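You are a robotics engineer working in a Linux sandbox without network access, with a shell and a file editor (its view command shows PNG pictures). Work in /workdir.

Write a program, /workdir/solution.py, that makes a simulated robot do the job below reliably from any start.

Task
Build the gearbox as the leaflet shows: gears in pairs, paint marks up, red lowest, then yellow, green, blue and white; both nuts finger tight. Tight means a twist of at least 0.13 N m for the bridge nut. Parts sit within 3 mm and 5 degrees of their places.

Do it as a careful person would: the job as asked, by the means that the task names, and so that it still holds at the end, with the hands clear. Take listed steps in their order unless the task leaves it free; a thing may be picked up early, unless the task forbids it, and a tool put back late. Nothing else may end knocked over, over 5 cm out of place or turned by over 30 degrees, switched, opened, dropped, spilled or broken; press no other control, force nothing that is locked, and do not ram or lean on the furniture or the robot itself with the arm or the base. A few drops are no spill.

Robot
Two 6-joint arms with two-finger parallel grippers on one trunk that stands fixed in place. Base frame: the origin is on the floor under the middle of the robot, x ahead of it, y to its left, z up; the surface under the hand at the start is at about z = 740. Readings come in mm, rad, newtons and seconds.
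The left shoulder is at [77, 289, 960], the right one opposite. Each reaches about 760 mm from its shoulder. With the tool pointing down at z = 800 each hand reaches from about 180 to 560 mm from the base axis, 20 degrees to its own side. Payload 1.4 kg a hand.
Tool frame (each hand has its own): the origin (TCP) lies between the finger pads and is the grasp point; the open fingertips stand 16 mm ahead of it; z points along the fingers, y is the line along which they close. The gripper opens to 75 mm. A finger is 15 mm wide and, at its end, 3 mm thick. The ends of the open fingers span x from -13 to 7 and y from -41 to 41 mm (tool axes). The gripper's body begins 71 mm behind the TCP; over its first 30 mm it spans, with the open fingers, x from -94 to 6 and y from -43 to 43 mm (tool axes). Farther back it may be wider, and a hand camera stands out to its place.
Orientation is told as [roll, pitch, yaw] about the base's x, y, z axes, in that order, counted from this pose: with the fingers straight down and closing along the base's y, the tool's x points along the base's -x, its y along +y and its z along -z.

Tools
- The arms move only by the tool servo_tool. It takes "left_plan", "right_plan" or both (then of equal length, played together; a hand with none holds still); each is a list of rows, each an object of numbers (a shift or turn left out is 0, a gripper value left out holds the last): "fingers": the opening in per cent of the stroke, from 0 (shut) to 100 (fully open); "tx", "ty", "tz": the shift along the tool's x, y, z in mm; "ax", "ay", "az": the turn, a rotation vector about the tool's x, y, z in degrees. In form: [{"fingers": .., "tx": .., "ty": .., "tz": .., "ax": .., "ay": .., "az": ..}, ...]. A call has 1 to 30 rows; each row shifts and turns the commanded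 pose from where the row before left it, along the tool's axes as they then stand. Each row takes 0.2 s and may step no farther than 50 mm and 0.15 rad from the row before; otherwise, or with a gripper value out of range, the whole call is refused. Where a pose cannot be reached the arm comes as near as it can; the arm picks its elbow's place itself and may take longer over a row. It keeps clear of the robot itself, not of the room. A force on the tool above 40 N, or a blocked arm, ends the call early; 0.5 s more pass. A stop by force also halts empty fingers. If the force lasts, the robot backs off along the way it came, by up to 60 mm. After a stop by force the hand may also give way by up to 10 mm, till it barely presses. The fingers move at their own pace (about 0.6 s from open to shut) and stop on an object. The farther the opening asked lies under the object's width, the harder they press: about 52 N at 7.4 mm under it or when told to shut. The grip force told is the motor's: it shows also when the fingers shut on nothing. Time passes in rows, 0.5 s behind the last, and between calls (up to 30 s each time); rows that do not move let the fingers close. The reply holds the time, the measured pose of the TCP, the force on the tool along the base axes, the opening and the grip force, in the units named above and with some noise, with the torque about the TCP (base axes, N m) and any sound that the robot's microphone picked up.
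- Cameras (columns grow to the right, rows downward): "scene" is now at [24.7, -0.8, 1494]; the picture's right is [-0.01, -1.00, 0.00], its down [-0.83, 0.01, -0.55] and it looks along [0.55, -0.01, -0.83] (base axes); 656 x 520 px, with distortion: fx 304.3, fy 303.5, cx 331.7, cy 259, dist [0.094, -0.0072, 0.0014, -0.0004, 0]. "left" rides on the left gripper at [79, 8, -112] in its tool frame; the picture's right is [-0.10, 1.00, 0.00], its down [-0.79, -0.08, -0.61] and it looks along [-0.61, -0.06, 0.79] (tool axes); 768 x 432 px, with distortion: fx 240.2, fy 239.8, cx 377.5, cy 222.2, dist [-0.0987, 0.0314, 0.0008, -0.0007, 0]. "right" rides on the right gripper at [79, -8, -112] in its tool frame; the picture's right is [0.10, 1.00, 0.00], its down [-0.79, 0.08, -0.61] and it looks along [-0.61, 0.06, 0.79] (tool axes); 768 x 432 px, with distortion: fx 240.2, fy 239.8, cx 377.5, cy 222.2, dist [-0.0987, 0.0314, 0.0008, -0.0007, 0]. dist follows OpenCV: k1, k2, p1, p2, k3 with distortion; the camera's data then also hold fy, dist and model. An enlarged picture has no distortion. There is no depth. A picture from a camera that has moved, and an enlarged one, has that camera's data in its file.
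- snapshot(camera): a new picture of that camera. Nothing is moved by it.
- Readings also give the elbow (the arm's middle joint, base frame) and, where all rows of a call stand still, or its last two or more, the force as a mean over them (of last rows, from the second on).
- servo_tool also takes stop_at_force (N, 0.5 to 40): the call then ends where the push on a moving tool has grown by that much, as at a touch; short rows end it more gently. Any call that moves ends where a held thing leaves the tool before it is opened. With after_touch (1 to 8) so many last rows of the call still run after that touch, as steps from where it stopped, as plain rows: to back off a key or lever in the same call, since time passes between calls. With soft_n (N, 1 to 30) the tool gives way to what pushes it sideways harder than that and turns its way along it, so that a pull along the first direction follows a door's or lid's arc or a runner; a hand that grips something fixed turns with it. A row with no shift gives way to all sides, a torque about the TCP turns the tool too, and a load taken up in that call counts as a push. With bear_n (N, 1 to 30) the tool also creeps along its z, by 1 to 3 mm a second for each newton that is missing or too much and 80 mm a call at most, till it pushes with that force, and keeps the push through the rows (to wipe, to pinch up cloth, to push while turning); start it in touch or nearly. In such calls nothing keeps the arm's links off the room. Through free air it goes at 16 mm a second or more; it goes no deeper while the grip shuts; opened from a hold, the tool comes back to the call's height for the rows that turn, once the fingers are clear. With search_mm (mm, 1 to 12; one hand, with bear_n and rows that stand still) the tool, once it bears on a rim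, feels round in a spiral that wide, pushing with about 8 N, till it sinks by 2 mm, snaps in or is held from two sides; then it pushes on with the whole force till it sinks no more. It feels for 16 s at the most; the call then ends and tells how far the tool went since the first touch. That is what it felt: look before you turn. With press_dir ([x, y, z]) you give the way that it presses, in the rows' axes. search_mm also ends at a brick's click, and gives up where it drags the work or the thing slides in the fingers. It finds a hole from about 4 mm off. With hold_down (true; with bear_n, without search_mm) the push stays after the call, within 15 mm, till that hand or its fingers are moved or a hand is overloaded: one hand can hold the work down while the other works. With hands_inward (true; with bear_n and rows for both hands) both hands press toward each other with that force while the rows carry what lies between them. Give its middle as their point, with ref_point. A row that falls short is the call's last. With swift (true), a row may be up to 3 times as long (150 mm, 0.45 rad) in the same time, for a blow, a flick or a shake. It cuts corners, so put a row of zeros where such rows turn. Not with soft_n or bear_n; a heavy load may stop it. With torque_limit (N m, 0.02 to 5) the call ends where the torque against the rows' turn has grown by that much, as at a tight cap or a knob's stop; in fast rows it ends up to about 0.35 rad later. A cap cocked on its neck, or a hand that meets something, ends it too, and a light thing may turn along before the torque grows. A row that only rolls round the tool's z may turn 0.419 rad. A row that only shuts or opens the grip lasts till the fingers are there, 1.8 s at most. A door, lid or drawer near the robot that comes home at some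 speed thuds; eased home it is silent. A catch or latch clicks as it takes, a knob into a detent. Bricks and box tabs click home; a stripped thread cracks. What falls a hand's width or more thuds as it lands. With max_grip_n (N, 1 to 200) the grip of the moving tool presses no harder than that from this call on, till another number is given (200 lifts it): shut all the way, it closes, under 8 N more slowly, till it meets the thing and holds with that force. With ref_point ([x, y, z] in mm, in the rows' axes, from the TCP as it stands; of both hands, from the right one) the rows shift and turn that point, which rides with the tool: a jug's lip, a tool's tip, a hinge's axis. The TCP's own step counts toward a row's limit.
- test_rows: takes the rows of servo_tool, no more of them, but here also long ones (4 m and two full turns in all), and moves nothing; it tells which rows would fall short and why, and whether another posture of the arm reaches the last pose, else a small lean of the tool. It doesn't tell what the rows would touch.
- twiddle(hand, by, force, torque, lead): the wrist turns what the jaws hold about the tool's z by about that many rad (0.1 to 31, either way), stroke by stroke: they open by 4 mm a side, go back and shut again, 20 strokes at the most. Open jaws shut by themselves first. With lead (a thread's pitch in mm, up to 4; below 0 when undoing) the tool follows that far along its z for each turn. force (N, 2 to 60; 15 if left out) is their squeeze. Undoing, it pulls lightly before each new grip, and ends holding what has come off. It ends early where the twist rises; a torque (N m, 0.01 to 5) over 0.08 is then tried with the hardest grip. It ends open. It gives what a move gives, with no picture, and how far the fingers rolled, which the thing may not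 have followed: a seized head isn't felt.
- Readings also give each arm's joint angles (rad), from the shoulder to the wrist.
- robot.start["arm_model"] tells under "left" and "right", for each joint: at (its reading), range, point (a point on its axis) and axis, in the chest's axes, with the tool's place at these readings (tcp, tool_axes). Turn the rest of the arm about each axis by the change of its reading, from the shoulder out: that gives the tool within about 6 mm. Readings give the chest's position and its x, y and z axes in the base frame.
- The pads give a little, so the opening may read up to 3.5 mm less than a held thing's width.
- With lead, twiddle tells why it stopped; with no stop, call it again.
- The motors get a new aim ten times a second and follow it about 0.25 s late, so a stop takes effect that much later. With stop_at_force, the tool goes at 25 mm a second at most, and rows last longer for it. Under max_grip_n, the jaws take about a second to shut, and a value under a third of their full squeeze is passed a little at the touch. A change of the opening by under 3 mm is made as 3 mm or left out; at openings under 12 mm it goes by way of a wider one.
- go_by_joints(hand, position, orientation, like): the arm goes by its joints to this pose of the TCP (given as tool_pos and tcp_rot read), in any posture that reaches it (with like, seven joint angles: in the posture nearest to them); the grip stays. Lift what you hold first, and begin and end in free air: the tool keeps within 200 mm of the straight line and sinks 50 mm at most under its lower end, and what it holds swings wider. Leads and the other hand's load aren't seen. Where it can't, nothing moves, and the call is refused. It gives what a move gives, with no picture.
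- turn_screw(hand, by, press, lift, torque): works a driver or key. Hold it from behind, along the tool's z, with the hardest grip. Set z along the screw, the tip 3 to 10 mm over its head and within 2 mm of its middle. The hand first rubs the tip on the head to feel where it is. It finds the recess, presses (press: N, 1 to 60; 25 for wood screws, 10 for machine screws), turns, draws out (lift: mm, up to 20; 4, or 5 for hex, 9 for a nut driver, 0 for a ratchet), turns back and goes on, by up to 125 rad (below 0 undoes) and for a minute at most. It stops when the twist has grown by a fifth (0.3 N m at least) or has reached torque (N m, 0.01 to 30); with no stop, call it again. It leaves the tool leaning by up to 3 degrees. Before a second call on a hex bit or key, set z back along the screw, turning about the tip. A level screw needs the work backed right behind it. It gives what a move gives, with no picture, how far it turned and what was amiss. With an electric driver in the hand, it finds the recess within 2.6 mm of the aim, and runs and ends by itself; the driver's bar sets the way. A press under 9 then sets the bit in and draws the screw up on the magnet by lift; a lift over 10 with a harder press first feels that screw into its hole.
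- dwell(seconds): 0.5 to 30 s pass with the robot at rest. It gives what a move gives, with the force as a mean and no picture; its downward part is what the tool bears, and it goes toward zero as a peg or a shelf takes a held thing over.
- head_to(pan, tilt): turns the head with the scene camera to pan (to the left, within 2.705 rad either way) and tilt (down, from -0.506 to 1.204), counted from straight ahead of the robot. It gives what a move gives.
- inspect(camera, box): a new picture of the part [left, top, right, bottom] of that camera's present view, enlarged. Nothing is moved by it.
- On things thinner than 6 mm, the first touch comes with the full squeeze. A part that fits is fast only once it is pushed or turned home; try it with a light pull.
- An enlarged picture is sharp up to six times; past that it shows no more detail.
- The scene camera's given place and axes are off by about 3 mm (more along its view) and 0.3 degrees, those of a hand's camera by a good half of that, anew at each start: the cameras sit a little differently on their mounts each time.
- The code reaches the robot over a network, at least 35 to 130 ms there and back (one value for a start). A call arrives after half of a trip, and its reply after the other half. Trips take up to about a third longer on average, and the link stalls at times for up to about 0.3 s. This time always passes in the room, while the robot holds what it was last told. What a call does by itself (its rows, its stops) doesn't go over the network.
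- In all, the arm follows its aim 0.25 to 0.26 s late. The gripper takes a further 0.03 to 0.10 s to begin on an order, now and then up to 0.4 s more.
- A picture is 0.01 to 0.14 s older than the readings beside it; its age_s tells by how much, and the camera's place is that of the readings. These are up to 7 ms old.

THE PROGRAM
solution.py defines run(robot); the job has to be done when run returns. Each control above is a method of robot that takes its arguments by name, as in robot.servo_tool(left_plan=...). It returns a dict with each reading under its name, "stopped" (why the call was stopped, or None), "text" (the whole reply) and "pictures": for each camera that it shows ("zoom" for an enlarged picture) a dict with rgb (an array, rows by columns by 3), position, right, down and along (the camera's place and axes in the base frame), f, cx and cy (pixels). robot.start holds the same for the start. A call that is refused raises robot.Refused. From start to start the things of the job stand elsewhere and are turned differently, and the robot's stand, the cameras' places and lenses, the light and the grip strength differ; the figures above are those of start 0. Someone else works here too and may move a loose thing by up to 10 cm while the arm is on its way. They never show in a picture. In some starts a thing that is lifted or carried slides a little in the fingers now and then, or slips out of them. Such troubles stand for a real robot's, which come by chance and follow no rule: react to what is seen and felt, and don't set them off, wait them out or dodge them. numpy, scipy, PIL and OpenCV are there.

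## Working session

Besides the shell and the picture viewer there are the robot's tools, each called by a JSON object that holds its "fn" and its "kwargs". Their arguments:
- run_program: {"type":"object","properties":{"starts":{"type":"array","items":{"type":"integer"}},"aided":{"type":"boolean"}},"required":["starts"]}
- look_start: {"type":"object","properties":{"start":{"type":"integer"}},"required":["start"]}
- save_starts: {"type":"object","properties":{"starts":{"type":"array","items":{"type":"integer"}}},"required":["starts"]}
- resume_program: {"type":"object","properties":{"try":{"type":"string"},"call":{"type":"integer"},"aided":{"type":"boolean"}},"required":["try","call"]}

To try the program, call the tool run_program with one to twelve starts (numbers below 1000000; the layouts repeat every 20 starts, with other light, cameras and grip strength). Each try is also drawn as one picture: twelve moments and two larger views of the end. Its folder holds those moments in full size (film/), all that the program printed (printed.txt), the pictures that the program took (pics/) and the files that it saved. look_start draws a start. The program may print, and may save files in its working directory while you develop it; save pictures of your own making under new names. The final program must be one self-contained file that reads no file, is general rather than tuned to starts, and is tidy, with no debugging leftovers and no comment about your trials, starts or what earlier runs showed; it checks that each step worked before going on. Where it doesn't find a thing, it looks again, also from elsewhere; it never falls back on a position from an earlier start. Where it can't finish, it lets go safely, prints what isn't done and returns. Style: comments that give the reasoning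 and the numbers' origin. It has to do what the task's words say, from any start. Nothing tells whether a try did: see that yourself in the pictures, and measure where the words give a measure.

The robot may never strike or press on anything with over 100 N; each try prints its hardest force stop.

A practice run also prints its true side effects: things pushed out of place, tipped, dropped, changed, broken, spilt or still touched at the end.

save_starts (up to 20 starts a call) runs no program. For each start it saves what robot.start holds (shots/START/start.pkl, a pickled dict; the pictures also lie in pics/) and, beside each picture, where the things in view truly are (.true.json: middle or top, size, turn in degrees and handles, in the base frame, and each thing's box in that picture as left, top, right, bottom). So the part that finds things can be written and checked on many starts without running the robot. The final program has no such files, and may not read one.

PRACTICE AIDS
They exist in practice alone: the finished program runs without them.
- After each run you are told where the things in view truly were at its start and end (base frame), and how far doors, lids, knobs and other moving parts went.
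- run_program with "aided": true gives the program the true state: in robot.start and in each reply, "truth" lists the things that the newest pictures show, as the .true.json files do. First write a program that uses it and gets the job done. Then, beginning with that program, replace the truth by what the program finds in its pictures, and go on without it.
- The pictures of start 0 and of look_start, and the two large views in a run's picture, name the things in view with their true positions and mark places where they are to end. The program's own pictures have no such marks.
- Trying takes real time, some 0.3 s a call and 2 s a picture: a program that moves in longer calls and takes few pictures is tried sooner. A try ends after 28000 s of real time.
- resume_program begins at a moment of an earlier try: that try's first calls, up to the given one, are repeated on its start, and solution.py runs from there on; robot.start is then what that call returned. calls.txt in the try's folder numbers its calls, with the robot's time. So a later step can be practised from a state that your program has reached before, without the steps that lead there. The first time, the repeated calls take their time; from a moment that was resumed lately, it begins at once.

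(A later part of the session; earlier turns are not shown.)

```bash
cd /workdir && cat src/10_geometry* src/20_kinematics* src/25_arm* src/27_motion*
```

```text
from contextlib import suppress
from copy import copy
from functools import lru_cache
from itertools import product

import cv2
import numpy as np
import scipy.sparse as sparse
from scipy.sparse.csgraph import connected_components
from scipy.spatial.transform import Rotation

# ------------------------------------------------------------------------------------------------
# Geometry.  Lengths are in mm, angles in rad, everything in the base frame unless said otherwise.
# ------------------------------------------------------------------------------------------------
UP = np.array([0.0, 0.0, 1.0])
TOOL_DOWN = np.diag([-1.0, 1.0, -1.0])      # the pose from which roll, pitch and yaw are counted


class Trouble(Exception):
    """A step did not work; the text says what is amiss."""


def vec(*values):
    return np.array(values, float)


def norm(v):
    return float(np.linalg.norm(v))


def unit(v):
    return v / np.maximum(np.linalg.norm(v, axis=-1, keepdims=True), 1e-12)


def wrap(angle, period=2 * np.pi):
    return (angle + period / 2) % period - period / 2


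def turn(rotvec):
    return cv2.Rodrigues(np.asarray(rotvec, float))[0]


def turn_of(matrix):
    return Rotation.from_matrix(matrix).as_rotvec()


def squared_up(matrix):
    """The rotation nearest to a matrix whose entries were rounded."""
    u, _, vt = np.linalg.svd(matrix)
    return u @ vt


def cross_matrix(v):
    return np.cross(np.eye(3), v[..., None, :])


def tool_axes(yaw, lean):
    """Tool axes with a level closing line, the fingers leaning forward from straight down."""
    return turn(yaw * UP) @ turn(vec(0, -lean, 0)) @ TOOL_DOWN


def swing(a, b):
    """The shortest rotation that takes the unit vector a to b."""
    axis = np.cross(a, b)
    return turn(unit(axis) * np.arctan2(norm(axis), a @ b))


def yaw_of(R):
    """How far axes with a level y are turned about the upright."""
    return np.arctan2(-R[0, 1], R[1, 1])


def heading(angle):
    """Level unit vectors at these angles from the base's x."""
    angle = np.asarray(angle, float)
    return np.stack([np.cos(angle), np.sin(angle), np.zeros_like(angle)], -1)


def rigid_fit(a, b):
    """The shift and turn that bring the points a nearest to the points b."""
    a, b = np.array(a), np.array(b)
    R = Rotation.align_vectors(b - b.mean(0), a - a.mean(0))[0].as_matrix()
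    return b.mean(0) - R @ a.mean(0), R


def at_height(point, z):
    return vec(point[0], point[1], z)


def sample(image, pixels):
    """An image's channels at these pixels, interpolated."""
    flat = np.asarray(pixels, np.float32).reshape(-1, 2)
    grid = np.resize(flat, (len(flat) // 1024 + 1, 1024, 2))     # remap wants short rows
    values = cv2.remap(image, grid, None, cv2.INTER_LINEAR, borderMode=cv2.BORDER_REPLICATE)
    return values.reshape(-1, image.shape[2])[:len(flat)].reshape(*np.shape(pixels)[:-1], image.shape[2])


class View:
    """A picture with its camera: R's columns are the picture's right, down and along."""

    def __init__(self, picture):
        self.rgb = picture["rgb"]
        self.image = self.rgb.astype(np.float32)
        self.size = vec(self.rgb.shape[1], self.rgb.shape[0])
        self.pos = np.array(picture["position"], float)
        self.R = squared_up(np.array([picture["right"], picture["down"], picture["along"]]).T)
        self.f = vec(picture["f"], picture.get("fy", picture["f"]))
        self.centre = vec(picture["cx"], picture["cy"]) - 0.5     # told from the pixel's corner
        self.dist = picture.get("dist")
        self.hand = None     # for a hand's camera: the tool's place and axes, its gap, what it holds

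    def distort(self, xy):
        if self.dist is None:
            return xy
        k1, k2, p1, p2, k3 = self.dist
        x, y = xy[..., 0], xy[..., 1]
        r2 = x * x + y * y
        gain = 1 + r2 * (k1 + r2 * (k2 + r2 * k3))
        return np.stack([x * gain + 2 * p1 * x * y + p2 * (r2 + 2 * x * x),
                         y * gain + p1 * (r2 + 2 * y * y) + 2 * p2 * x * y], -1)

    def project(self, points):
        local = (np.asarray(points, float) - self.pos) @ self.R
        # The clip keeps points beside or behind the camera out of the picture.
        xy = np.clip(local[..., :2] / np.maximum(local[..., 2:], 1e-3), -2.5, 2.5)
        return self.distort(xy) * self.f + self.centre

    def bearings(self, pixels):
        """Unit rays through these pixels of an enlarged picture, in the camera's axes."""
        xy = (np.asarray(pixels, float) - self.centre) / self.f
        return unit(np.concatenate([xy, np.ones_like(xy[..., :1])], -1))

    def on_plane(self, pixels, z):
        rays = self.bearings(pixels) @ self.R.T
        return self.pos + rays * ((z - self.pos[2]) / rays[..., 2:])

    def inside(self, pixels, margin=1.0):
        return np.all((pixels >= margin) & (pixels <= self.size - 1 - margin), -1)

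    def scale(self, point):
        """Pixels per mm at a point."""
        return self.f[0] / max((point - self.pos) @ self.R[:, 2], 1.0)

    def sample(self, pixels):
        return sample(self.image, pixels)

    def colours(self, points):
        return self.sample(self.project(points))


# ------------------------------------------------------------------------------------------------
# The arm's kinematics, and how its true pose differs from what the motors tell.
# ------------------------------------------------------------------------------------------------
class Chain:
    """The six moving joints of one arm, from robot.start["arm_model"]."""

    def __init__(self, model, chest):
        self.moving = [i for i, (low, high) in enumerate(model["range"]) if high > low]
        self.q0 = np.array(model["at"])[self.moving]
        self.limits = np.array(model["range"])[self.moving]
        self.points = np.array(model["point"])[self.moving] + chest
        self.axes = unit(np.array(model["axis"])[self.moving])
        self.tcp = np.array(model["tcp"]) + chest
        self.R = squared_up(np.array(model["tool_axes"]).T)

    def moved(self, shift, R):
        """The same chain, turned about the origin and shifted."""
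        chain = copy(self)
        chain.points, chain.axes = shift + self.points @ R.T, self.axes @ R.T
        chain.tcp, chain.R = shift + R @ self.tcp, R @ self.R
        return chain

    def frames(self, q):
        """The tool's position and axes, and a point and the axis of each joint."""
        R, t, points, axes = np.eye(3), np.zeros(3), [], []
        for point, axis, angle in zip(self.points, self.axes, q - self.q0):
            points.append(R @ point + t)
            axes.append(R @ axis)
            step = turn(axis * angle)
            t, R = t + R @ (point - step @ point), R @ step
        return R @ self.tcp + t, R @ self.R, np.array(points), np.array(axes)

    def pose(self, q):
        return self.frames(q)[:2]

    def jacobian(self, q, point=None):
        """Shift of the TCP (or of a point that rides with it) and turn, per rad of each joint."""
        tcp, _, points, axes = self.frames(q)
        return np.vstack([np.cross(axes, (tcp if point is None else point) - points).T, axes.T])

    def solve(self, p, R, q):
        """Joint angles for a pose by damped least squares, and by how much they miss it."""
        weight = np.repeat([1.0, 200.0], 3)      # a turn counts by what it moves the wrist
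        for _ in range(30):
            now, axes = self.pose(q)
            miss = weight * np.r_[p - now, turn_of(R @ axes.T)]
            if norm(miss) < 0.005:
                break
            J = weight[:, None] * self.jacobian(q)
            step = np.linalg.solve(J.T @ J + 25 * np.eye(6), J.T @ miss)
            q = np.clip(q + step * min(1, 0.3 / np.abs(step).max()), *self.limits.T)
        return q, norm(miss)

    def gravity(self, q, load=0.0):
        """The torque (N m) of the links' weight, and of a load (kg) at the TCP, on each joint."""
        tcp, _, points, axes = self.frames(q)
        # Rough masses of upper arm, forearm, the two wrist links and the gripper of a light arm.
        masses = [(1, 1.3, (points[1] + points[2]) / 2), (2, 1.0, (points[2] + points[3]) / 2),
                  (3, 0.45, points[4]), (4, 0.4, points[5]), (5, 0.7, (points[5] + tcp) / 2),
                  (5, load, tcp)]
        torque = np.zeros(6)
        for last, mass, centre in masses:
            lever = np.cross(centre - points[:last + 1], -UP)
            torque[:last + 1] += 9.81e-3 * mass * np.sum(axes[:last + 1] * lever, 1)
        return torque

STROKE = 75.0                # the gripper's full opening
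# An arm's errors, with how large each may be before any picture is taken: six joint offsets (the
# tool is told to be off by 2 to 6 degrees), the camera's shift and turn on its mount (told: 1.7 mm
# and 0.17 degrees), the give of joints 2 to 5 under their load, in rad per N m, and the play of
# joint 1, which bears no weight, so that its link trails the motor.
ERROR_SPREAD = np.r_[np.radians([3, 2, 2, 3, 3, 4]), [1.7] * 3, [0.003] * 3,
                     3e-4, 3e-4, 3e-3, 3e-3, 1.2e-3]
ERROR_GUESS = np.r_[np.zeros(12), 4e-4, 3e-4, 4e-3, 4e-3, 2.4e-3]
# What the model leaves unexplained in each joint from one posture to the next.
JOINT_SCATTER = np.radians([0.06, 0.04, 0.04, 0.05, 0.07, 0.07])


class Posture:
    """Motor angles, where link 1 lies in its play (-1 to 1), and the load (kg) in the hand."""

    def __init__(self, q, slack=0.0, load=0.0):
        self.q, self.slack, self.load = q, slack, load


class ArmModel:
    """Turns motor angles into the true pose of the tool and of its camera, and back."""

    def __init__(self, name, start):
        self.name = name
        self.chain = Chain(start["arm_model"][name], np.round(start["chest position"]))
        self.links = self.chain      # `chain` is what the robot reckons with, `links` the true one
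        self.errors = ERROR_GUESS.copy()
        self.lens = View(start["pictures"][name])
        p, R = self.chain.tcp, self.chain.R
        self.mount = R.T @ (self.lens.pos - p), R.T @ self.lens.R

    def deviation(self, posture):
        """Link angles minus motor angles."""
        give = np.r_[0, self.errors[12:16], 0] * self.chain.gravity(posture.q, posture.load)
        return self.errors[:6] + give + np.r_[posture.slack * self.errors[16], np.zeros(5)]

    def tool_pose(self, posture):
        return self.links.pose(posture.q + self.deviation(posture))

    def true_mount(self):
        return self.mount[0] + self.errors[6:9], turn(self.errors[9:12]) @ self.mount[1]

    def camera_pose(self, posture):
        (p, R), (shift, axes) = self.tool_pose(posture), self.true_mount()
        return p + R @ shift, R @ axes

    def error_effects(self, posture):
        """How each of the errors shifts and turns the camera."""
        q = posture.q + self.deviation(posture)
        by_joint = self.links.jacobian(q, self.camera_pose(posture)[0])
        by_load = by_joint * self.chain.gravity(posture.q, posture.load)
        return np.hstack([by_joint, np.kron(np.eye(2), self.links.pose(q)[1]), by_load[:, 1:5],
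                          by_joint[:, :1] * posture.slack])

# ------------------------------------------------------------------------------------------------
# Moving an arm to true poses.
# ------------------------------------------------------------------------------------------------
# How far each motor's aim must lead for the joint to slip, from hysteresis loops of small steps.
STICTION = vec(0.0035, 0.010, 0.006, 0.005, 0.004, 0.004)
SOFTNESS = 1 / vec(80, 80, 80, 9, 9, 10)     # rad that a motor yields per N m, from weighed loads
PARK = vec(270, 450, 1000)      # of the left hand: out of the scene camera's view of the mat
ELBOW_OUT = vec(0.3, 0.6, 1.2, 1.0, 1.57, 0.0)      # an ordinary working posture, to solve from


def eased(count):
    """Fractions of a way for so many rows, gentle at both ends."""
    t = np.arange(1, count + 1) / count
    return t if count < 4 else (t + t * t * (3 - 2 * t) * 2) / 3


def paced(first, aims):
    """The aims with more put between them, so that none of the four joints that carry the hand turns
    fast, least of all near the end, where the soft arm would swing on."""
    path = np.array([first, *aims])
    steps = np.abs(np.diff(path[:, :4], axis=0)).max(1)
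    counts = (steps / np.minimum(0.12, 0.04 + 0.4 * (steps.sum() - steps.cumsum()))).astype(int) + 1
    return [aim for a, b, count in zip(path, path[1:], counts) for aim in np.linspace(a, b, count + 1)[1:]]


class Arm(ArmModel):
    def __init__(self, robot, name):
        super().__init__(name, robot.start)
        self.robot = robot
        self.side = 1 if name == "left" else -1
        self.parking = PARK * [1, self.side, 1], tool_axes(0, 0.3)
        self.posture = Posture(self.chain.q0)
        self.bias = np.zeros(6)          # added to the motors' aims, against unforeseen shortfalls
        self.held, self.still = None, False
        self.read(robot.start)
        # The pose that the robot was last sent to, which it does not tell, and the true pose meant.
        self.command, self.goal = self.chain.pose(self.posture.q), (self.p, self.R)

    # -- readings
    def read(self, reply):
        """Takes in a reply.  Its joint angles are rounded to 0.1 degree; the TCP refines them."""
        value = lambda key: np.array(reply[f"{self.name}_{key}"], float)
        q = value("joint angles")[self.chain.moving]
        p, R = self.chain.pose(q)
        told = Rotation.from_euler("xyz", value("tcp_rot")).as_matrix() @ TOOL_DOWN
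        weight = np.r_[[1 / 0.05] * 3, [1 / 6e-4] * 9]
        J = np.vstack([self.chain.jacobian(q), np.eye(6)])
        miss = np.r_[value("tool_pos") - p, turn_of(told @ R.T), np.zeros(6)]
        self.moved_to(q + np.linalg.lstsq(weight[:, None] * J, weight * miss, rcond=None)[0])
        self.gap, self.force = float(value("finger_gap")), value("ft_force")
        self.torque, self.reply = value("torque"), reply

    def moved_to(self, q):
        slack = self.posture.slack - (q[0] - self.posture.q[0]) / max(self.errors[16], 1e-4)
        self.posture = Posture(q, np.clip(slack, -1, 1), self.posture.load)
        self.p, self.R = self.tool_pose(self.posture)

    def rest(self):
        """Waits till the arm has stopped swinging."""
        for _ in range(6):
            if self.still:
                break
            before = self.p
            self.read(self.robot.dwell(seconds=0.5))
            self.still = norm(self.p - before) < 0.5
            if not self.still: note('still moving', self.p - before)  # DEV

    def look(self, points=None):
        """A picture, free of distortion, of the part of the view that holds these points (or of
        all of it), with the camera where it truly is."""
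        self.rest()
        self.lens.pos, self.lens.R = self.camera_pose(self.posture)
        view = View(self.robot.inspect(camera=self.name, box=box_round(self.lens, points))["pictures"]["zoom"])
        view.pos, view.R, view.hand = self.lens.pos, self.lens.R, (self.p, self.R, self.gap, self.held)
        return view

    def sees(self, point):
        """Whether a point lies in the picture of this hand's camera, clear of its rim."""
        self.lens.pos, self.lens.R = self.camera_pose(self.posture)
        return self.lens.inside(self.lens.project(point), 15)

    # -- planning
    def links_for(self, p, R, near=None, bend=0.7):
        """Link angles for a true pose, or None where a joint comes near its limit or the elbow is
        bent less than `bend`; at 0.7 the arm has 14 mm of reach to spare."""
        q, miss = self.links.solve(p, R, ELBOW_OUT if near is None else near)
        low, high = self.chain.limits.T + self.errors[:6]
        return q if miss < 0.2 and q[2] > bend and np.all((q > low + 0.04) & (q < high - 0.04)) else None

    def poses_to(self, p, R, step, start=None):
        """Poses along a straight line from the last goal, about `step` apart."""
        p0, R0 = self.goal if start is None else start
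        spin = turn_of(R @ R0.T)
        count = max(1, int(np.ceil(max(norm(p - p0) / step, norm(spin) / 0.08))))
        return [(p0 + t * (p - p0), turn(t * spin) @ R0) for t in eased(count)]

    def aims_for(self, poses):
        """Motor aims that bring the tool through these true poses, with friction, play and load
        allowed for.  A joint that need not move is aimed where it is, so that friction holds it."""
        aims, way, slack, motors = [], np.zeros(6), self.posture.slack, self.posture.q
        links = passed = motors + self.deviation(self.posture)
        for p, R in poses:
            links = self.links.solve(p, R, links)[0]
            moves = np.abs(links - passed) > 6e-4
            way, passed = np.where(moves, np.sign(links - passed), way), np.where(moves, links, passed)
            slack = -way[0] if way[0] else slack
            motors = links - self.deviation(Posture(motors, slack, self.posture.load))
            burden = self.chain.gravity(motors, self.posture.load) - self.chain.gravity(motors)
            aims.append(motors + way * STICTION - burden * SOFTNESS + self.bias)
        self.goal, self.expected = poses[-1], motors
        return paced(self.posture.q, aims)

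    def rows_for(self, aims, opening=None):
        """servo_tool rows that take the command through these motor aims.  The robot rounds a row to
        0.1 mm and 0.01 degrees, so each row makes up for the rounding of the one before."""
        rows, (p, R) = [], self.command
        for to, axes in map(self.chain.pose, aims):
            for left in range(int(max(norm(to - p) / 48, norm(turn_of(R.T @ axes)) / 0.145)) + 1, 0, -1):
                shift = np.round(R.T @ (to - p) / left, 1)
                spin = np.round(np.degrees(turn_of(R.T @ axes)) / left, 2)
                rows.append(dict(zip(("tx", "ty", "tz", "ax", "ay", "az"), map(float, (*shift, *spin)))))
                p, R = p + R @ shift, R @ turn(np.radians(spin))
        self.command = p, R
        if opening is not None:
            rows[0]["fingers"] = float(np.clip(100 * opening / STROKE, 0, 100))
        return rows

    # -- moving
    def call(self, tool, **arguments):
        """Runs one of the robot's moves.  One that is cut short leaves the command where the arm is."""
        self.still = False
        try:
            self.read(tool(**arguments))
            why = self.reply["stopped"]
        except self.robot.Refused as refusal:
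            why = str(refusal)
        if why:
            self.command, self.goal = self.chain.pose(self.posture.q), (self.p, self.R)
            raise Trouble(f"the {self.name} arm was stopped: {why}")

    def play(self, rows, **options):
        for first in range(0, len(rows), 30):
            self.call(self.robot.servo_tool, **{self.name + "_plan": rows[first:first + 30]}, **options)

    def follow(self, poses, opening=None, learn=0.0, **options):
        """Goes through the poses, and stands for two rows, so that the reading is of an arm at rest.
        In free air, `learn` feeds what it fell short into the bias."""
        self.play(self.rows_for(self.aims_for(poses), opening) + [{"tz": 0.0}] * 2, **options)
        self.bias = np.clip(self.bias + learn * (self.expected - self.posture.q), -0.04, 0.04)

    def go(self, p, R=None, step=25.0, opening=None, learn=0.0):
        self.follow(self.poses_to(p, self.goal[1] if R is None else R, step), opening, learn)

    def settle(self, tolerance):
        """Goes at the last goal again, a few times at most, till the TCP is that near to it."""
        for _ in range(4):
            if norm(self.p - self.goal[0]) < tolerance:
                break
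            note('settle', self.p - self.goal[0])  # DEV
            self.go(*self.goal, learn=0.6)

    def set_fingers(self, opening):
        self.play([{"fingers": 100 * min(opening / STROKE, 1.0)}])

    def bearing_of(self, point):
        """The yaw at which the tool faces away from the shoulder at this point."""
        x, y, _ = point - self.links.points[0]
        return np.arctan2(y, x)

    def anchor(self):
        """Goes to the parking pose by the joints, which puts the motors' command at a known place."""
        (p, R), angles = self.parking, self.reply[f"{self.name}_joint angles"]
        orientation = Rotation.from_matrix(R @ TOOL_DOWN).as_euler("xyz")
        self.call(self.robot.go_by_joints, hand=self.name, position=p.tolist(), orientation=orientation.tolist(),
                  like=list(angles))
        self.command, self.goal, self.bias = (p, R), (self.p, self.R), np.zeros(6)


def box_round(view, points):
    """The box for an enlarged picture that holds these points: sharp up to six times."""
    if points is None:
        return [0, 0, *map(int, view.size)]
    pixels = view.project(points).reshape(-1, 2)
    low, high = pixels.min(0), pixels.max(0)
    half = np.minimum(np.maximum((high - low) / 2, view.size / 12), view.size / 2)
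    middle = np.clip((low + high) / 2, half, view.size - half)
    return [int(x) for x in np.r_[middle - half, middle + half]]
```

```bash
cd /workdir && cat src/30_* src/40_*
```

```text
# ------------------------------------------------------------------------------------------------
# Self-calibration: the hand cameras see the same corners of the room from many postures, and a
# bundle adjustment finds the joint offsets and camera mounts that make all pictures agree.
# ------------------------------------------------------------------------------------------------
def hand_mask(view):
    """White where a hand camera's whole picture is free of the hand itself."""
    mask = np.full(view.rgb.shape[:2], 255, np.uint8)
    # The fingertips lie just above the picture's middle; the open hand widens below them.
    outline = [(0.37, 0.38), (0.63, 0.38), (0.77, 0.68), (0.72, 1), (0.28, 1), (0.23, 0.68)]
    return cv2.fillPoly(mask, [np.int32(outline * view.size)], 0)


def match_corners(views):
    """SIFT corners followed over the pictures: picture index, track index and bearing of each."""
    sift = cv2.SIFT_create(contrastThreshold=0.015)
    bearings, looks = [], []
    for view in views:
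        keys, look = sift.detectAndCompute(cv2.cvtColor(view.rgb, cv2.COLOR_RGB2GRAY), hand_mask(view))
        # SIFT doubles the picture first, which shifts its corners by a quarter pixel.
        bearings.append(view.bearings(np.array([key.pt for key in keys]) - 0.25))
        looks.append(np.sqrt(look / look.sum(1, keepdims=True)))
    first = np.cumsum([0] + [len(b) for b in bearings])
    links = []
    for i in range(len(views)):
        for j in range(i):
            alike = looks[i] @ looks[j].T
            a, b = np.arange(len(alike)), alike.argmax(1)
            mutual, best = alike.argmax(0)[b] == a, alike[a, b]
            alike[a, b] = -1
            clear = mutual & (1 - best < 0.75 ** 2 * (1 - alike.max(1)))     # Lowe's ratio test
            a, b = a[clear], b[clear]
            if len(a) < 20:
                continue
            x, y = bearings[i][a], bearings[j][b]
            _, fits = cv2.findEssentialMat(x[:, :2] / x[:, 2:], y[:, :2] / y[:, 2:], np.eye(3),
                                           cv2.USAC_MAGSAC, 0.999, 1 / views[i].f[0])
            if fits is not None and fits.sum() >= 20:
                links.append(np.c_[first[i] + a, first[j] + b][fits[:, 0] > 0])
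    if not links:
        raise Trouble("the hand cameras show nothing to calibrate on")
    links = np.vstack(links)
    graph = sparse.coo_matrix((np.ones(len(links)), links.T), shape=(first[-1],) * 2)
    track = connected_components(graph, directed=False)[1]
    picture = np.repeat(np.arange(len(views)), np.diff(first))
    length = np.bincount(track)
    pictures_in = np.bincount(np.unique(np.c_[track, picture], axis=0)[:, 0])
    keep = ((length >= 3) & (length == pictures_in))[track]
    return picture[keep], np.unique(track[keep], return_inverse=True)[1], np.vstack(bearings)[keep]


def summed(index, values, count):
    total = np.zeros((count,) + values.shape[1:])
    np.add.at(total, index, values)
    return total


def triangulate(positions, rays, track, pull=3e-4):
    """The point nearest to each track's rays; rays that hardly cross give one 0.6 m away."""
    count = track.max() + 1
    across = np.eye(3) - rays[:, :, None] * rays[:, None, :]
    A = summed(track, across + pull * np.eye(3), count)
    b = summed(track, np.einsum("nij,nj->ni", across, positions) + pull * (positions + 600 * rays),
               count)
    return np.linalg.solve(A, b[..., None])[..., 0]


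def adjust_bundle(shots, picture, track, bearing):
    """Fits each arm's `errors` to its shots, a list of (arm, posture, view).

    The unknowns are the corners, each picture's own pose, and the arms' errors; each pose is tied
    to what its arm's model gives.  Returns the median miss of a corner in pixels.
    """
    arms = list(dict.fromkeys(arm for arm, _, _ in shots))
    n, m, count, size = len(shots), len(arms), track.max() + 1, len(ERROR_SPREAD)
    focal = shots[0][2].f[0]
    pos, R = map(np.array, zip(*[arm.camera_pose(posture) for arm, posture, _ in shots]))
    corners = None
    for scale in [20] * 5 + [5] * 5 + [2] * 3 + [0] + [2] * 4 + [0.5] * 12:    # px; 0: start anew
        rays = np.einsum("nij,nj->ni", R[picture], bearing)
        if corners is None or not scale:
            corners = triangulate(pos[picture], rays, track)
        if not scale:
            continue
        reach = corners[track] - pos[picture]
        length = np.linalg.norm(reach, axis=1)
        way = reach / length[:, None]
        miss = focal * (way - rays)
        weight = 1 / (scale ** 2 + np.sum(miss ** 2, 1))        # Cauchy: outliers count little
        Jx = focal * (np.eye(3) - way[:, :, None] * way[:, None, :]) / length[:, None, None]
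        Jc = np.concatenate([-Jx, focal * cross_matrix(rays)], 2)
        JxT, JcT = (weight[:, None, None] * J.transpose(0, 2, 1) for J in (Jx, Jc))
        depth = np.bincount(track, length) / np.bincount(track)
        Hx = summed(track, JxT @ Jx, count) + np.eye(3) * (4 / (scale * depth) ** 2)[:, None, None]
        gx = summed(track, np.einsum("nij,nj->ni", JxT, miss), count).ravel()
        rows, cols = np.broadcast_arrays(6 * picture[:, None, None] + np.arange(6)[:, None],
                                         3 * track[:, None, None] + np.arange(3))
        W = sparse.csr_matrix(((JcT @ Jx).ravel(), (rows.ravel(), cols.ravel())),
                              shape=(6 * n, 3 * count))
        Hx_inv = sparse.bsr_matrix((np.linalg.inv(Hx), np.arange(count), np.arange(count + 1)))

        # Normal equations with the corners eliminated, then the ties and the priors on top.
        H, g = np.zeros((6 * n + size * m,) * 2), np.zeros(6 * n + size * m)
        H[:6 * n, :6 * n] = (sparse.block_diag(list(summed(picture, JcT @ Jc, n)))
                             - W @ Hx_inv @ W.T).toarray()
        g[:6 * n] = (summed(picture, np.einsum("nij,nj->ni", JcT, miss), n).ravel()
                     - W @ (Hx_inv @ gx))
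        for i, (arm, posture, _) in enumerate(shots):
            model_pos, model_R = arm.camera_pose(posture)
            by_joint = arm.chain.jacobian(posture.q, model_pos)
            spread = by_joint * JOINT_SCATTER @ (by_joint * JOINT_SCATTER).T
            tie = np.linalg.inv(spread + np.diag(np.repeat([0.2, 3e-4], 3) ** 2))
            J = np.hstack([np.eye(6), -arm.error_effects(posture)])
            index = np.r_[6 * i + np.arange(6), 6 * n + size * arms.index(arm) + np.arange(size)]
            H[np.ix_(index, index)] += J.T @ tie @ J
            g[index] += J.T @ tie @ np.r_[pos[i] - model_pos, turn_of(R[i] @ model_R.T)]
        prior = np.tile(ERROR_SPREAD, m) ** -2.0
        H[6 * n:, 6 * n:] += np.diag(prior)
        g[6 * n:] += prior * np.concatenate([arm.errors - ERROR_GUESS for arm in arms])

        step = -np.linalg.solve(H, g)
        moves = step[:6 * n].reshape(n, 6)
        shift = -(Hx_inv @ (gx + W.T @ step[:6 * n])).reshape(-1, 3)
        corners += shift * np.minimum(1, 0.3 * depth / (np.linalg.norm(shift, axis=1) + 1e-9))[:, None]
        pos, R = pos + moves[:, :3], Rotation.from_rotvec(moves[:, 3:]).as_matrix() @ R
        for arm, change in zip(arms, step[6 * n:].reshape(m, size)):
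            arm.errors = arm.errors + change
    adjust_bundle.dev = (pos, R, corners, np.sqrt(np.diag(np.linalg.inv(H)))[6 * n:].reshape(m, size))  # DEV
    return float(np.median(np.linalg.norm(miss, axis=1)))


# ------------------------------------------------------------------------------------------------
# Finding a thing of known shape in a picture, by laying its edges on the picture's edges.
# ------------------------------------------------------------------------------------------------
class Shape:
    """The edges of a thing in its own frame: z up its axis, from the middle of its top face.

    rims:   (radius, z, face, y): circles; face is +1 or -1 where the plain top face lies outside
            or inside the circle, else 0.
    tubes:  (inner radius, outer radius, low z, high z): they give silhouettes and hide edges.
    lines:  (start, end, normal of one face, normal of the other): straight edges.
    period: the turn about z after which it looks the same; 0 for a round thing.
    """

    def __init__(self, rims=(), tubes=(), lines=(), silhouettes=True, period=0.0):
        self.rims, self.tubes, self.lines = rims, tubes, lines
        self.silhouettes, self.period = silhouettes, period

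    def round_part(self):
        """The edges that stay where they are as the thing turns about its z."""
        return Shape([rim for rim in self.rims if not any(rim[3:])], self.tubes, (), self.silhouettes)

    def edges(self, eye):
        """Points on the edges seen from `eye`, their tangents, and the way into the top face."""
        found = []
        for radius, z, face, *y in self.rims:
            out = heading(np.linspace(0, 2 * np.pi, int(30 + 2 * radius), endpoint=False))
            found.append((vec(0, sum(y), z) + radius * out, np.cross(UP, out), face * out))
        lines = [(a, b) for a, b, m, n in self.lines if max(m @ (eye - a), n @ (eye - a)) > 0]
        for _, radius, low, high in self.tubes if self.silhouettes else ():
            graze = np.arccos(min(radius / norm(eye[:2]), 1))
            for out in heading(np.arctan2(eye[1], eye[0]) + vec(-graze, graze)):
                lines.append((radius * out + low * UP, radius * out + high * UP))
        for a, b in lines:
            count = int(2.5 * np.sqrt(norm(b - a)))
            points = a + (np.arange(count)[:, None] + 0.5) / count * (b - a)
            found.append((points, np.tile(unit(b - a), (count, 1)), 0 * points))
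        points, tangents, inward = map(np.vstack, zip(*found))
        seen = ~self.hides(points, eye)
        return points[seen], tangents[seen], inward[seen]

    def hides(self, points, eye, margin=-0.35):
        """Whether the ray from each point to the eye passes through one of the tubes."""
        ray, hidden = eye - points, np.zeros(len(points), bool)
        nearest = -np.sum(points[:, :2] * ray[:, :2], 1) / np.sum(ray[:, :2] ** 2, 1)
        for inner, outer, low, high in self.tubes:
            t = (vec(low - margin, high + margin)[:, None] - points[:, 2]) / ray[:, 2]
            t = np.clip(np.sort(t, 0), 0, 1)
            t = np.vstack([t, np.clip(nearest, *t)])
            radii = np.linalg.norm(points[:, :2] + t[..., None] * ray[:, :2], axis=2)
            hidden |= (t[1] > t[0]) & (radii.min(0) < outer + margin) & (radii.max(0) > inner - margin)
        return hidden

    def corners(self, margin):
        """The corners of a box round the edges."""
        points = np.vstack([self.edges(vec(1e-3, 0, 1e3))[0], self.edges(vec(1e3, 0, 1e2))[0]])
        return np.array(list(product(*zip(points.min(0) - margin, points.max(0) + margin))))


def in_fingers(local, gap, margin):
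    """Whether points (tool axes) lie in a finger: 3 mm thick and 12 mm wide at its end, from where
    it thickens by a third of its length and widens at 45 degrees on the side away from the camera."""
    x, y, back = local[..., 0], np.abs(local[..., 1]) - gap / 2, 16 - local[..., 2]
    return ((back > -margin) & (x < 7 + margin) & (x > -5 - back - margin)
            & (y > -margin) & (y < 4 + back / 3 + margin))


def behind_hand(view, points):
    """Which points are hidden in a hand camera's picture by the fingers or by what they hold."""
    if view.hand is None:
        return np.zeros(len(points), bool)
    p, R, gap, held = view.hand
    rays = points[:, None] + np.linspace(0.01, 0.9, 60)[:, None] * (view.pos - points)[:, None]
    hidden = in_fingers((rays - p) @ R, gap, 0.5).any(1)
    if held is not None:
        pose = held.pose.moved(p, R)
        for y, radius, low, high in held.part.blocks:
            block, middle = Shape(tubes=[(-1, radius, low, high)]), pose.point((0, y, 0))
            hidden |= block.hides((points - middle) @ pose.R, (view.pos - middle) @ pose.R, margin=1.0)
    return hidden


class Pose:
    """Where a thing is: position and axes, with the covariance of their shift and turn."""

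    def __init__(self, p, R=np.eye(3), shift=0.0, tilt=0.0, spin=0.0):
        self.p, self.R, self.cov, self.support = np.array(p, float), R, np.zeros((6, 6)), 0.0
        self.cov = self.loosened(shift, tilt, spin).cov

    def loosened(self, shift, tilt=0.0, spin=0.0):
        """The same pose, less sure by so much; `shift` is one number or one for each axis."""
        pose, along = copy(self), np.outer(self.R[:, 2], self.R[:, 2])
        pose.cov = self.cov + 1e-9 * np.eye(6)
        pose.cov[:3, :3] += np.diag(np.broadcast_to(shift, 3) ** 2.0)
        pose.cov[3:, 3:] += tilt ** 2 * (np.eye(3) - along) + spin ** 2 * along
        return pose

    def moved(self, p, R):
        """This pose, told in a frame that lies at p with the axes R, in the outer frame."""
        pose, both = copy(self), np.kron(np.eye(2), R)
        pose.p, pose.R, pose.cov = p + R @ self.p, R @ self.R, both @ self.cov @ both.T
        return pose

    def at(self, local, R=np.eye(3)):
        """The pose of another frame on the same thing."""
        pose, lever = copy(self), np.eye(6)
        pose.p, pose.R = self.point(local), self.R @ R
        lever[:3, 3:] = -cross_matrix(pose.p - self.p)
        pose.cov = lever @ self.cov @ lever.T
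        return pose

    def seen_from(self, p, R):
        return self.moved(-R.T @ p, R.T)

    def point(self, local):
        return self.p + np.asarray(local, float) @ self.R.T

    @property
    def axis(self):
        return self.R[:, 2]


def visible_edges(shape, view, p, R):
    """A shape's edges in a picture: the points, their pixels, the edges' normals in the picture,
    and which of them bound the top face (their normals point away from it)."""
    points, tangents, inward = (x @ R.T for x in shape.edges((view.pos - p) @ R))
    points = points + p
    pixels = view.project(points)
    normals = unit((view.project(points + 0.01 * tangents) - pixels)[:, ::-1] * [1, -1])
    facing = np.sum((view.project(points + 0.01 * inward) - pixels) * normals, 1)
    normals[facing > 0] *= -1
    seen = view.inside(pixels, 4) & ~behind_hand(view, points)
    return points[seen], pixels[seen], normals[seen], inward.any(1)[seen]


@lru_cache(maxsize=4)
def gradients(view, blur):
    image = cv2.GaussianBlur(view.image, (0, 0), blur)
    return [cv2.Sobel(image, cv2.CV_32F, *order, scale=0.125) for order in ((1, 0), (0, 1))]


@lru_cache(maxsize=8)
def edge_field(view, blur):
    """The direction of the edge at each pixel as a doubled angle, of length 1 where it is clear."""
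    gx, gy = gradients(view, max(0.6 * blur, 0.8))
    xx, yy, xy = (np.sum(a * b, 2) for a, b in ((gx, gx), (gy, gy), (gx, gy)))
    field = np.dstack([xx - yy, 2 * xy]) / (xx + yy + (8 / (blur + 1.5)) ** 2)[..., None]
    return cv2.GaussianBlur(field, (0, 0), 0.5 * blur)


def edge_scores(shape, view, p, R, shifts, blur):
    """How well a shape's edges run along the picture's when it is shifted so from p."""
    points, _, normals, _ = visible_edges(shape, view, p, R)
    if len(points) < 12:
        return np.full(shifts.shape[:-1], -1.0)
    some = slice(None, None, len(points) // 100 + 1)
    doubled = np.c_[normals[:, 0] ** 2 - normals[:, 1] ** 2, 2 * normals.prod(1)][some]
    met = sample(edge_field(view, round(blur, 1)), view.project(points[some] + shifts[..., None, :]))
    return np.sum(met * doubled, -1).mean(-1)


def peaks(score, count):
    """The flat indices of the highest local maxima of a map."""
    index = np.flatnonzero((score == cv2.dilate(score, np.ones((3, 3)))) & (score > -0.5))
    return index[np.argsort(-score.flat[index])][:count]


def rough_places(shape, view, prior, R, count):
    """The best few positions on a grid over all that the prior allows (three deviations): across
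    the picture, and in as many layers of depth as make a difference to the thing's size in it."""
    cov, ray = prior.cov[:3, :3], prior.p - view.pos
    J = (view.project(prior.p + 0.01 * np.eye(3)) - view.project(prior.p)).T / 0.01
    spread = J @ cov @ J.T + 1e-3 * np.eye(2)
    step = max(0.6 * view.scale(prior.p), 1.0, np.linalg.det(spread) ** 0.25 / 12)
    reach = np.ceil(np.minimum(3 * np.sqrt(np.diag(spread)) / step, 60)).astype(int)
    grid = step * np.stack(np.mgrid[-reach[0]:reach[0] + 1, -reach[1]:reach[1] + 1], -1)
    pull = grid @ np.linalg.inv(spread)
    deep = (ray @ np.linalg.solve(cov, ray)) ** -0.5         # as a share of the distance
    pixels = visible_edges(shape, view, prior.p, R)[1]
    layers = min(int(2 * deep * np.abs(pixels - view.project(prior.p)).max(initial=0) / step), 6)
    depths = np.arange(-layers, layers + 1)[:, None, None] * 3 / (layers + 0.5)
    shifts = (pull @ J @ cov + ray) * (1 + deep * depths[..., None]) - ray
    score = (np.array([edge_scores(shape, view, prior.p, R, layer, step) for layer in shifts])
             - 0.004 * (np.sum(pull * grid, -1) + depths ** 2))
    shifts = np.take_along_axis(shifts, score.argmax(0)[None, :, :, None], 0)
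    return prior.p + shifts.reshape(-1, 3)[peaks(score.max(0), count)]


def nearest_edges(view, pixels, normals, on_face, reach):
    """How far along its normal each point finds an edge, and how clear that edge is (0 to 1)."""
    steps = np.linspace(-2, 2, 25) * reach
    where = pixels[:, None] + steps[:, None] * normals[:, None]
    gx, gy = (sample(slope, where) for slope in gradients(view, 1.0))
    nx, ny = normals.T[:, :, None, None]
    across, along = (np.sum(g ** 2, 2) for g in (gx * nx + gy * ny, gx * ny - gy * nx))
    strength = np.sqrt(np.maximum(across - 3 * along, 0))
    before, here, after = strength[:, :-2], strength[:, 1:-1], strength[:, 2:]
    clear = (here >= before) * (here > after) * here ** 2 / (here ** 2 + 1.5 ** 2)
    if on_face.any():
        # Of the two edges of a chamfer, the one counts that has the top face's colour behind it.
        behind = view.sample(where[on_face, 1:-1] - 2.2 * normals[on_face, None])
        face = np.median(behind[:, 5:10].reshape(-1, 3), 0)
        unlike = np.linalg.norm(behind - face, axis=2) / (12 + 0.12 * norm(face))
        clear[on_face] *= 0.25 + 0.75 / (1 + unlike ** 2)
    best = np.argmax(clear * here ** 0.3 * np.exp(-0.5 * (steps[1:-1] / reach) ** 2), 1)
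    before, here, after, clear = (x[np.arange(len(best)), best] for x in (before, here, after, clear))
    between = 0.5 * (after - before) / np.maximum(2 * here - before - after, 1e-6)
    return steps[1:-1][best] + np.clip(between, -1, 1) * (steps[1] - steps[0]), clear


def refined(shape, view, prior, p, R):
    """Gauss-Newton steps that lay the edges on ever nearer edges of the picture."""
    pose, sureness = copy(prior), np.linalg.inv(prior.cov)
    for reach in (1.0, 0.8, 0.6, 0.5, 0.4, 0.3, 0.3, 0.3):       # mm
        points, pixels, normals, on_face = visible_edges(shape, view, p, R)
        if len(points) < 12:
            return prior
        reach = max(reach * view.scale(p), 0.9 + reach)
        miss, clear = nearest_edges(view, pixels, normals, on_face, reach)
        weight = clear / (1 + (2 * miss / reach) ** 2) ** 2
        by_shift = np.einsum("nkj,nj->nk", view.project(points[:, None] + 0.01 * np.eye(3))
                             - pixels[:, None], normals) / 0.01
        J = np.hstack([by_shift, np.cross(points - p, by_shift)])
        # Neighbouring points err alike, so they are counted as ten, each good to 0.6 px.
        JT = J.T * weight * 10 / len(points) / 0.6 ** 2
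        pose.cov = np.linalg.inv(JT @ J + sureness)
        step = pose.cov @ (JT @ miss - sureness @ np.r_[p - prior.p, turn_of(R @ prior.R.T)])
        p, R = p + step[:3], turn(step[3:]) @ R
    pose.p, pose.R = p, R
    pose.support = np.sum(clear * (np.abs(miss) < 0.6 * reach)) / (len(points) + 10)
    return pose


def fit(shape, view, prior, turns=((0, 0, 0),)):
    """The pose at which a shape fits a picture best, starting from these turns of the prior.
    Its `support` is the share of its edges that the picture shows."""
    # Distance is told by apparent size, which blur and chamfers falsify by some tenths of a per
    # cent; the fit takes that as extra freedom, and what it used of it is taken out afterwards.
    ray, loose = np.r_[prior.p - view.pos, 0, 0, 0], copy(prior)
    loose.cov, loose.support = prior.cov + np.outer(ray, ray) * 0.004 ** 2, 0.0
    starts = [(p, R) for R in (turn(rotvec) @ prior.R for rotvec in turns)
              for p in rough_places(shape, view, loose, R, 3 if len(turns) < 3 else 1)]
    pose = max([loose] + [refined(shape, view, loose, p, R) for p, R in starts],
               key=lambda pose: pose.support)
    gain = prior.cov @ np.linalg.inv(loose.cov)
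    step = gain @ np.r_[pose.p - prior.p, turn_of(pose.R @ prior.R.T)]
    pose.p, pose.R = prior.p + step[:3], turn(step[3:]) @ prior.R
    pose.cov = prior.cov - gain @ prior.cov + gain @ pose.cov @ gain.T
    return pose
```

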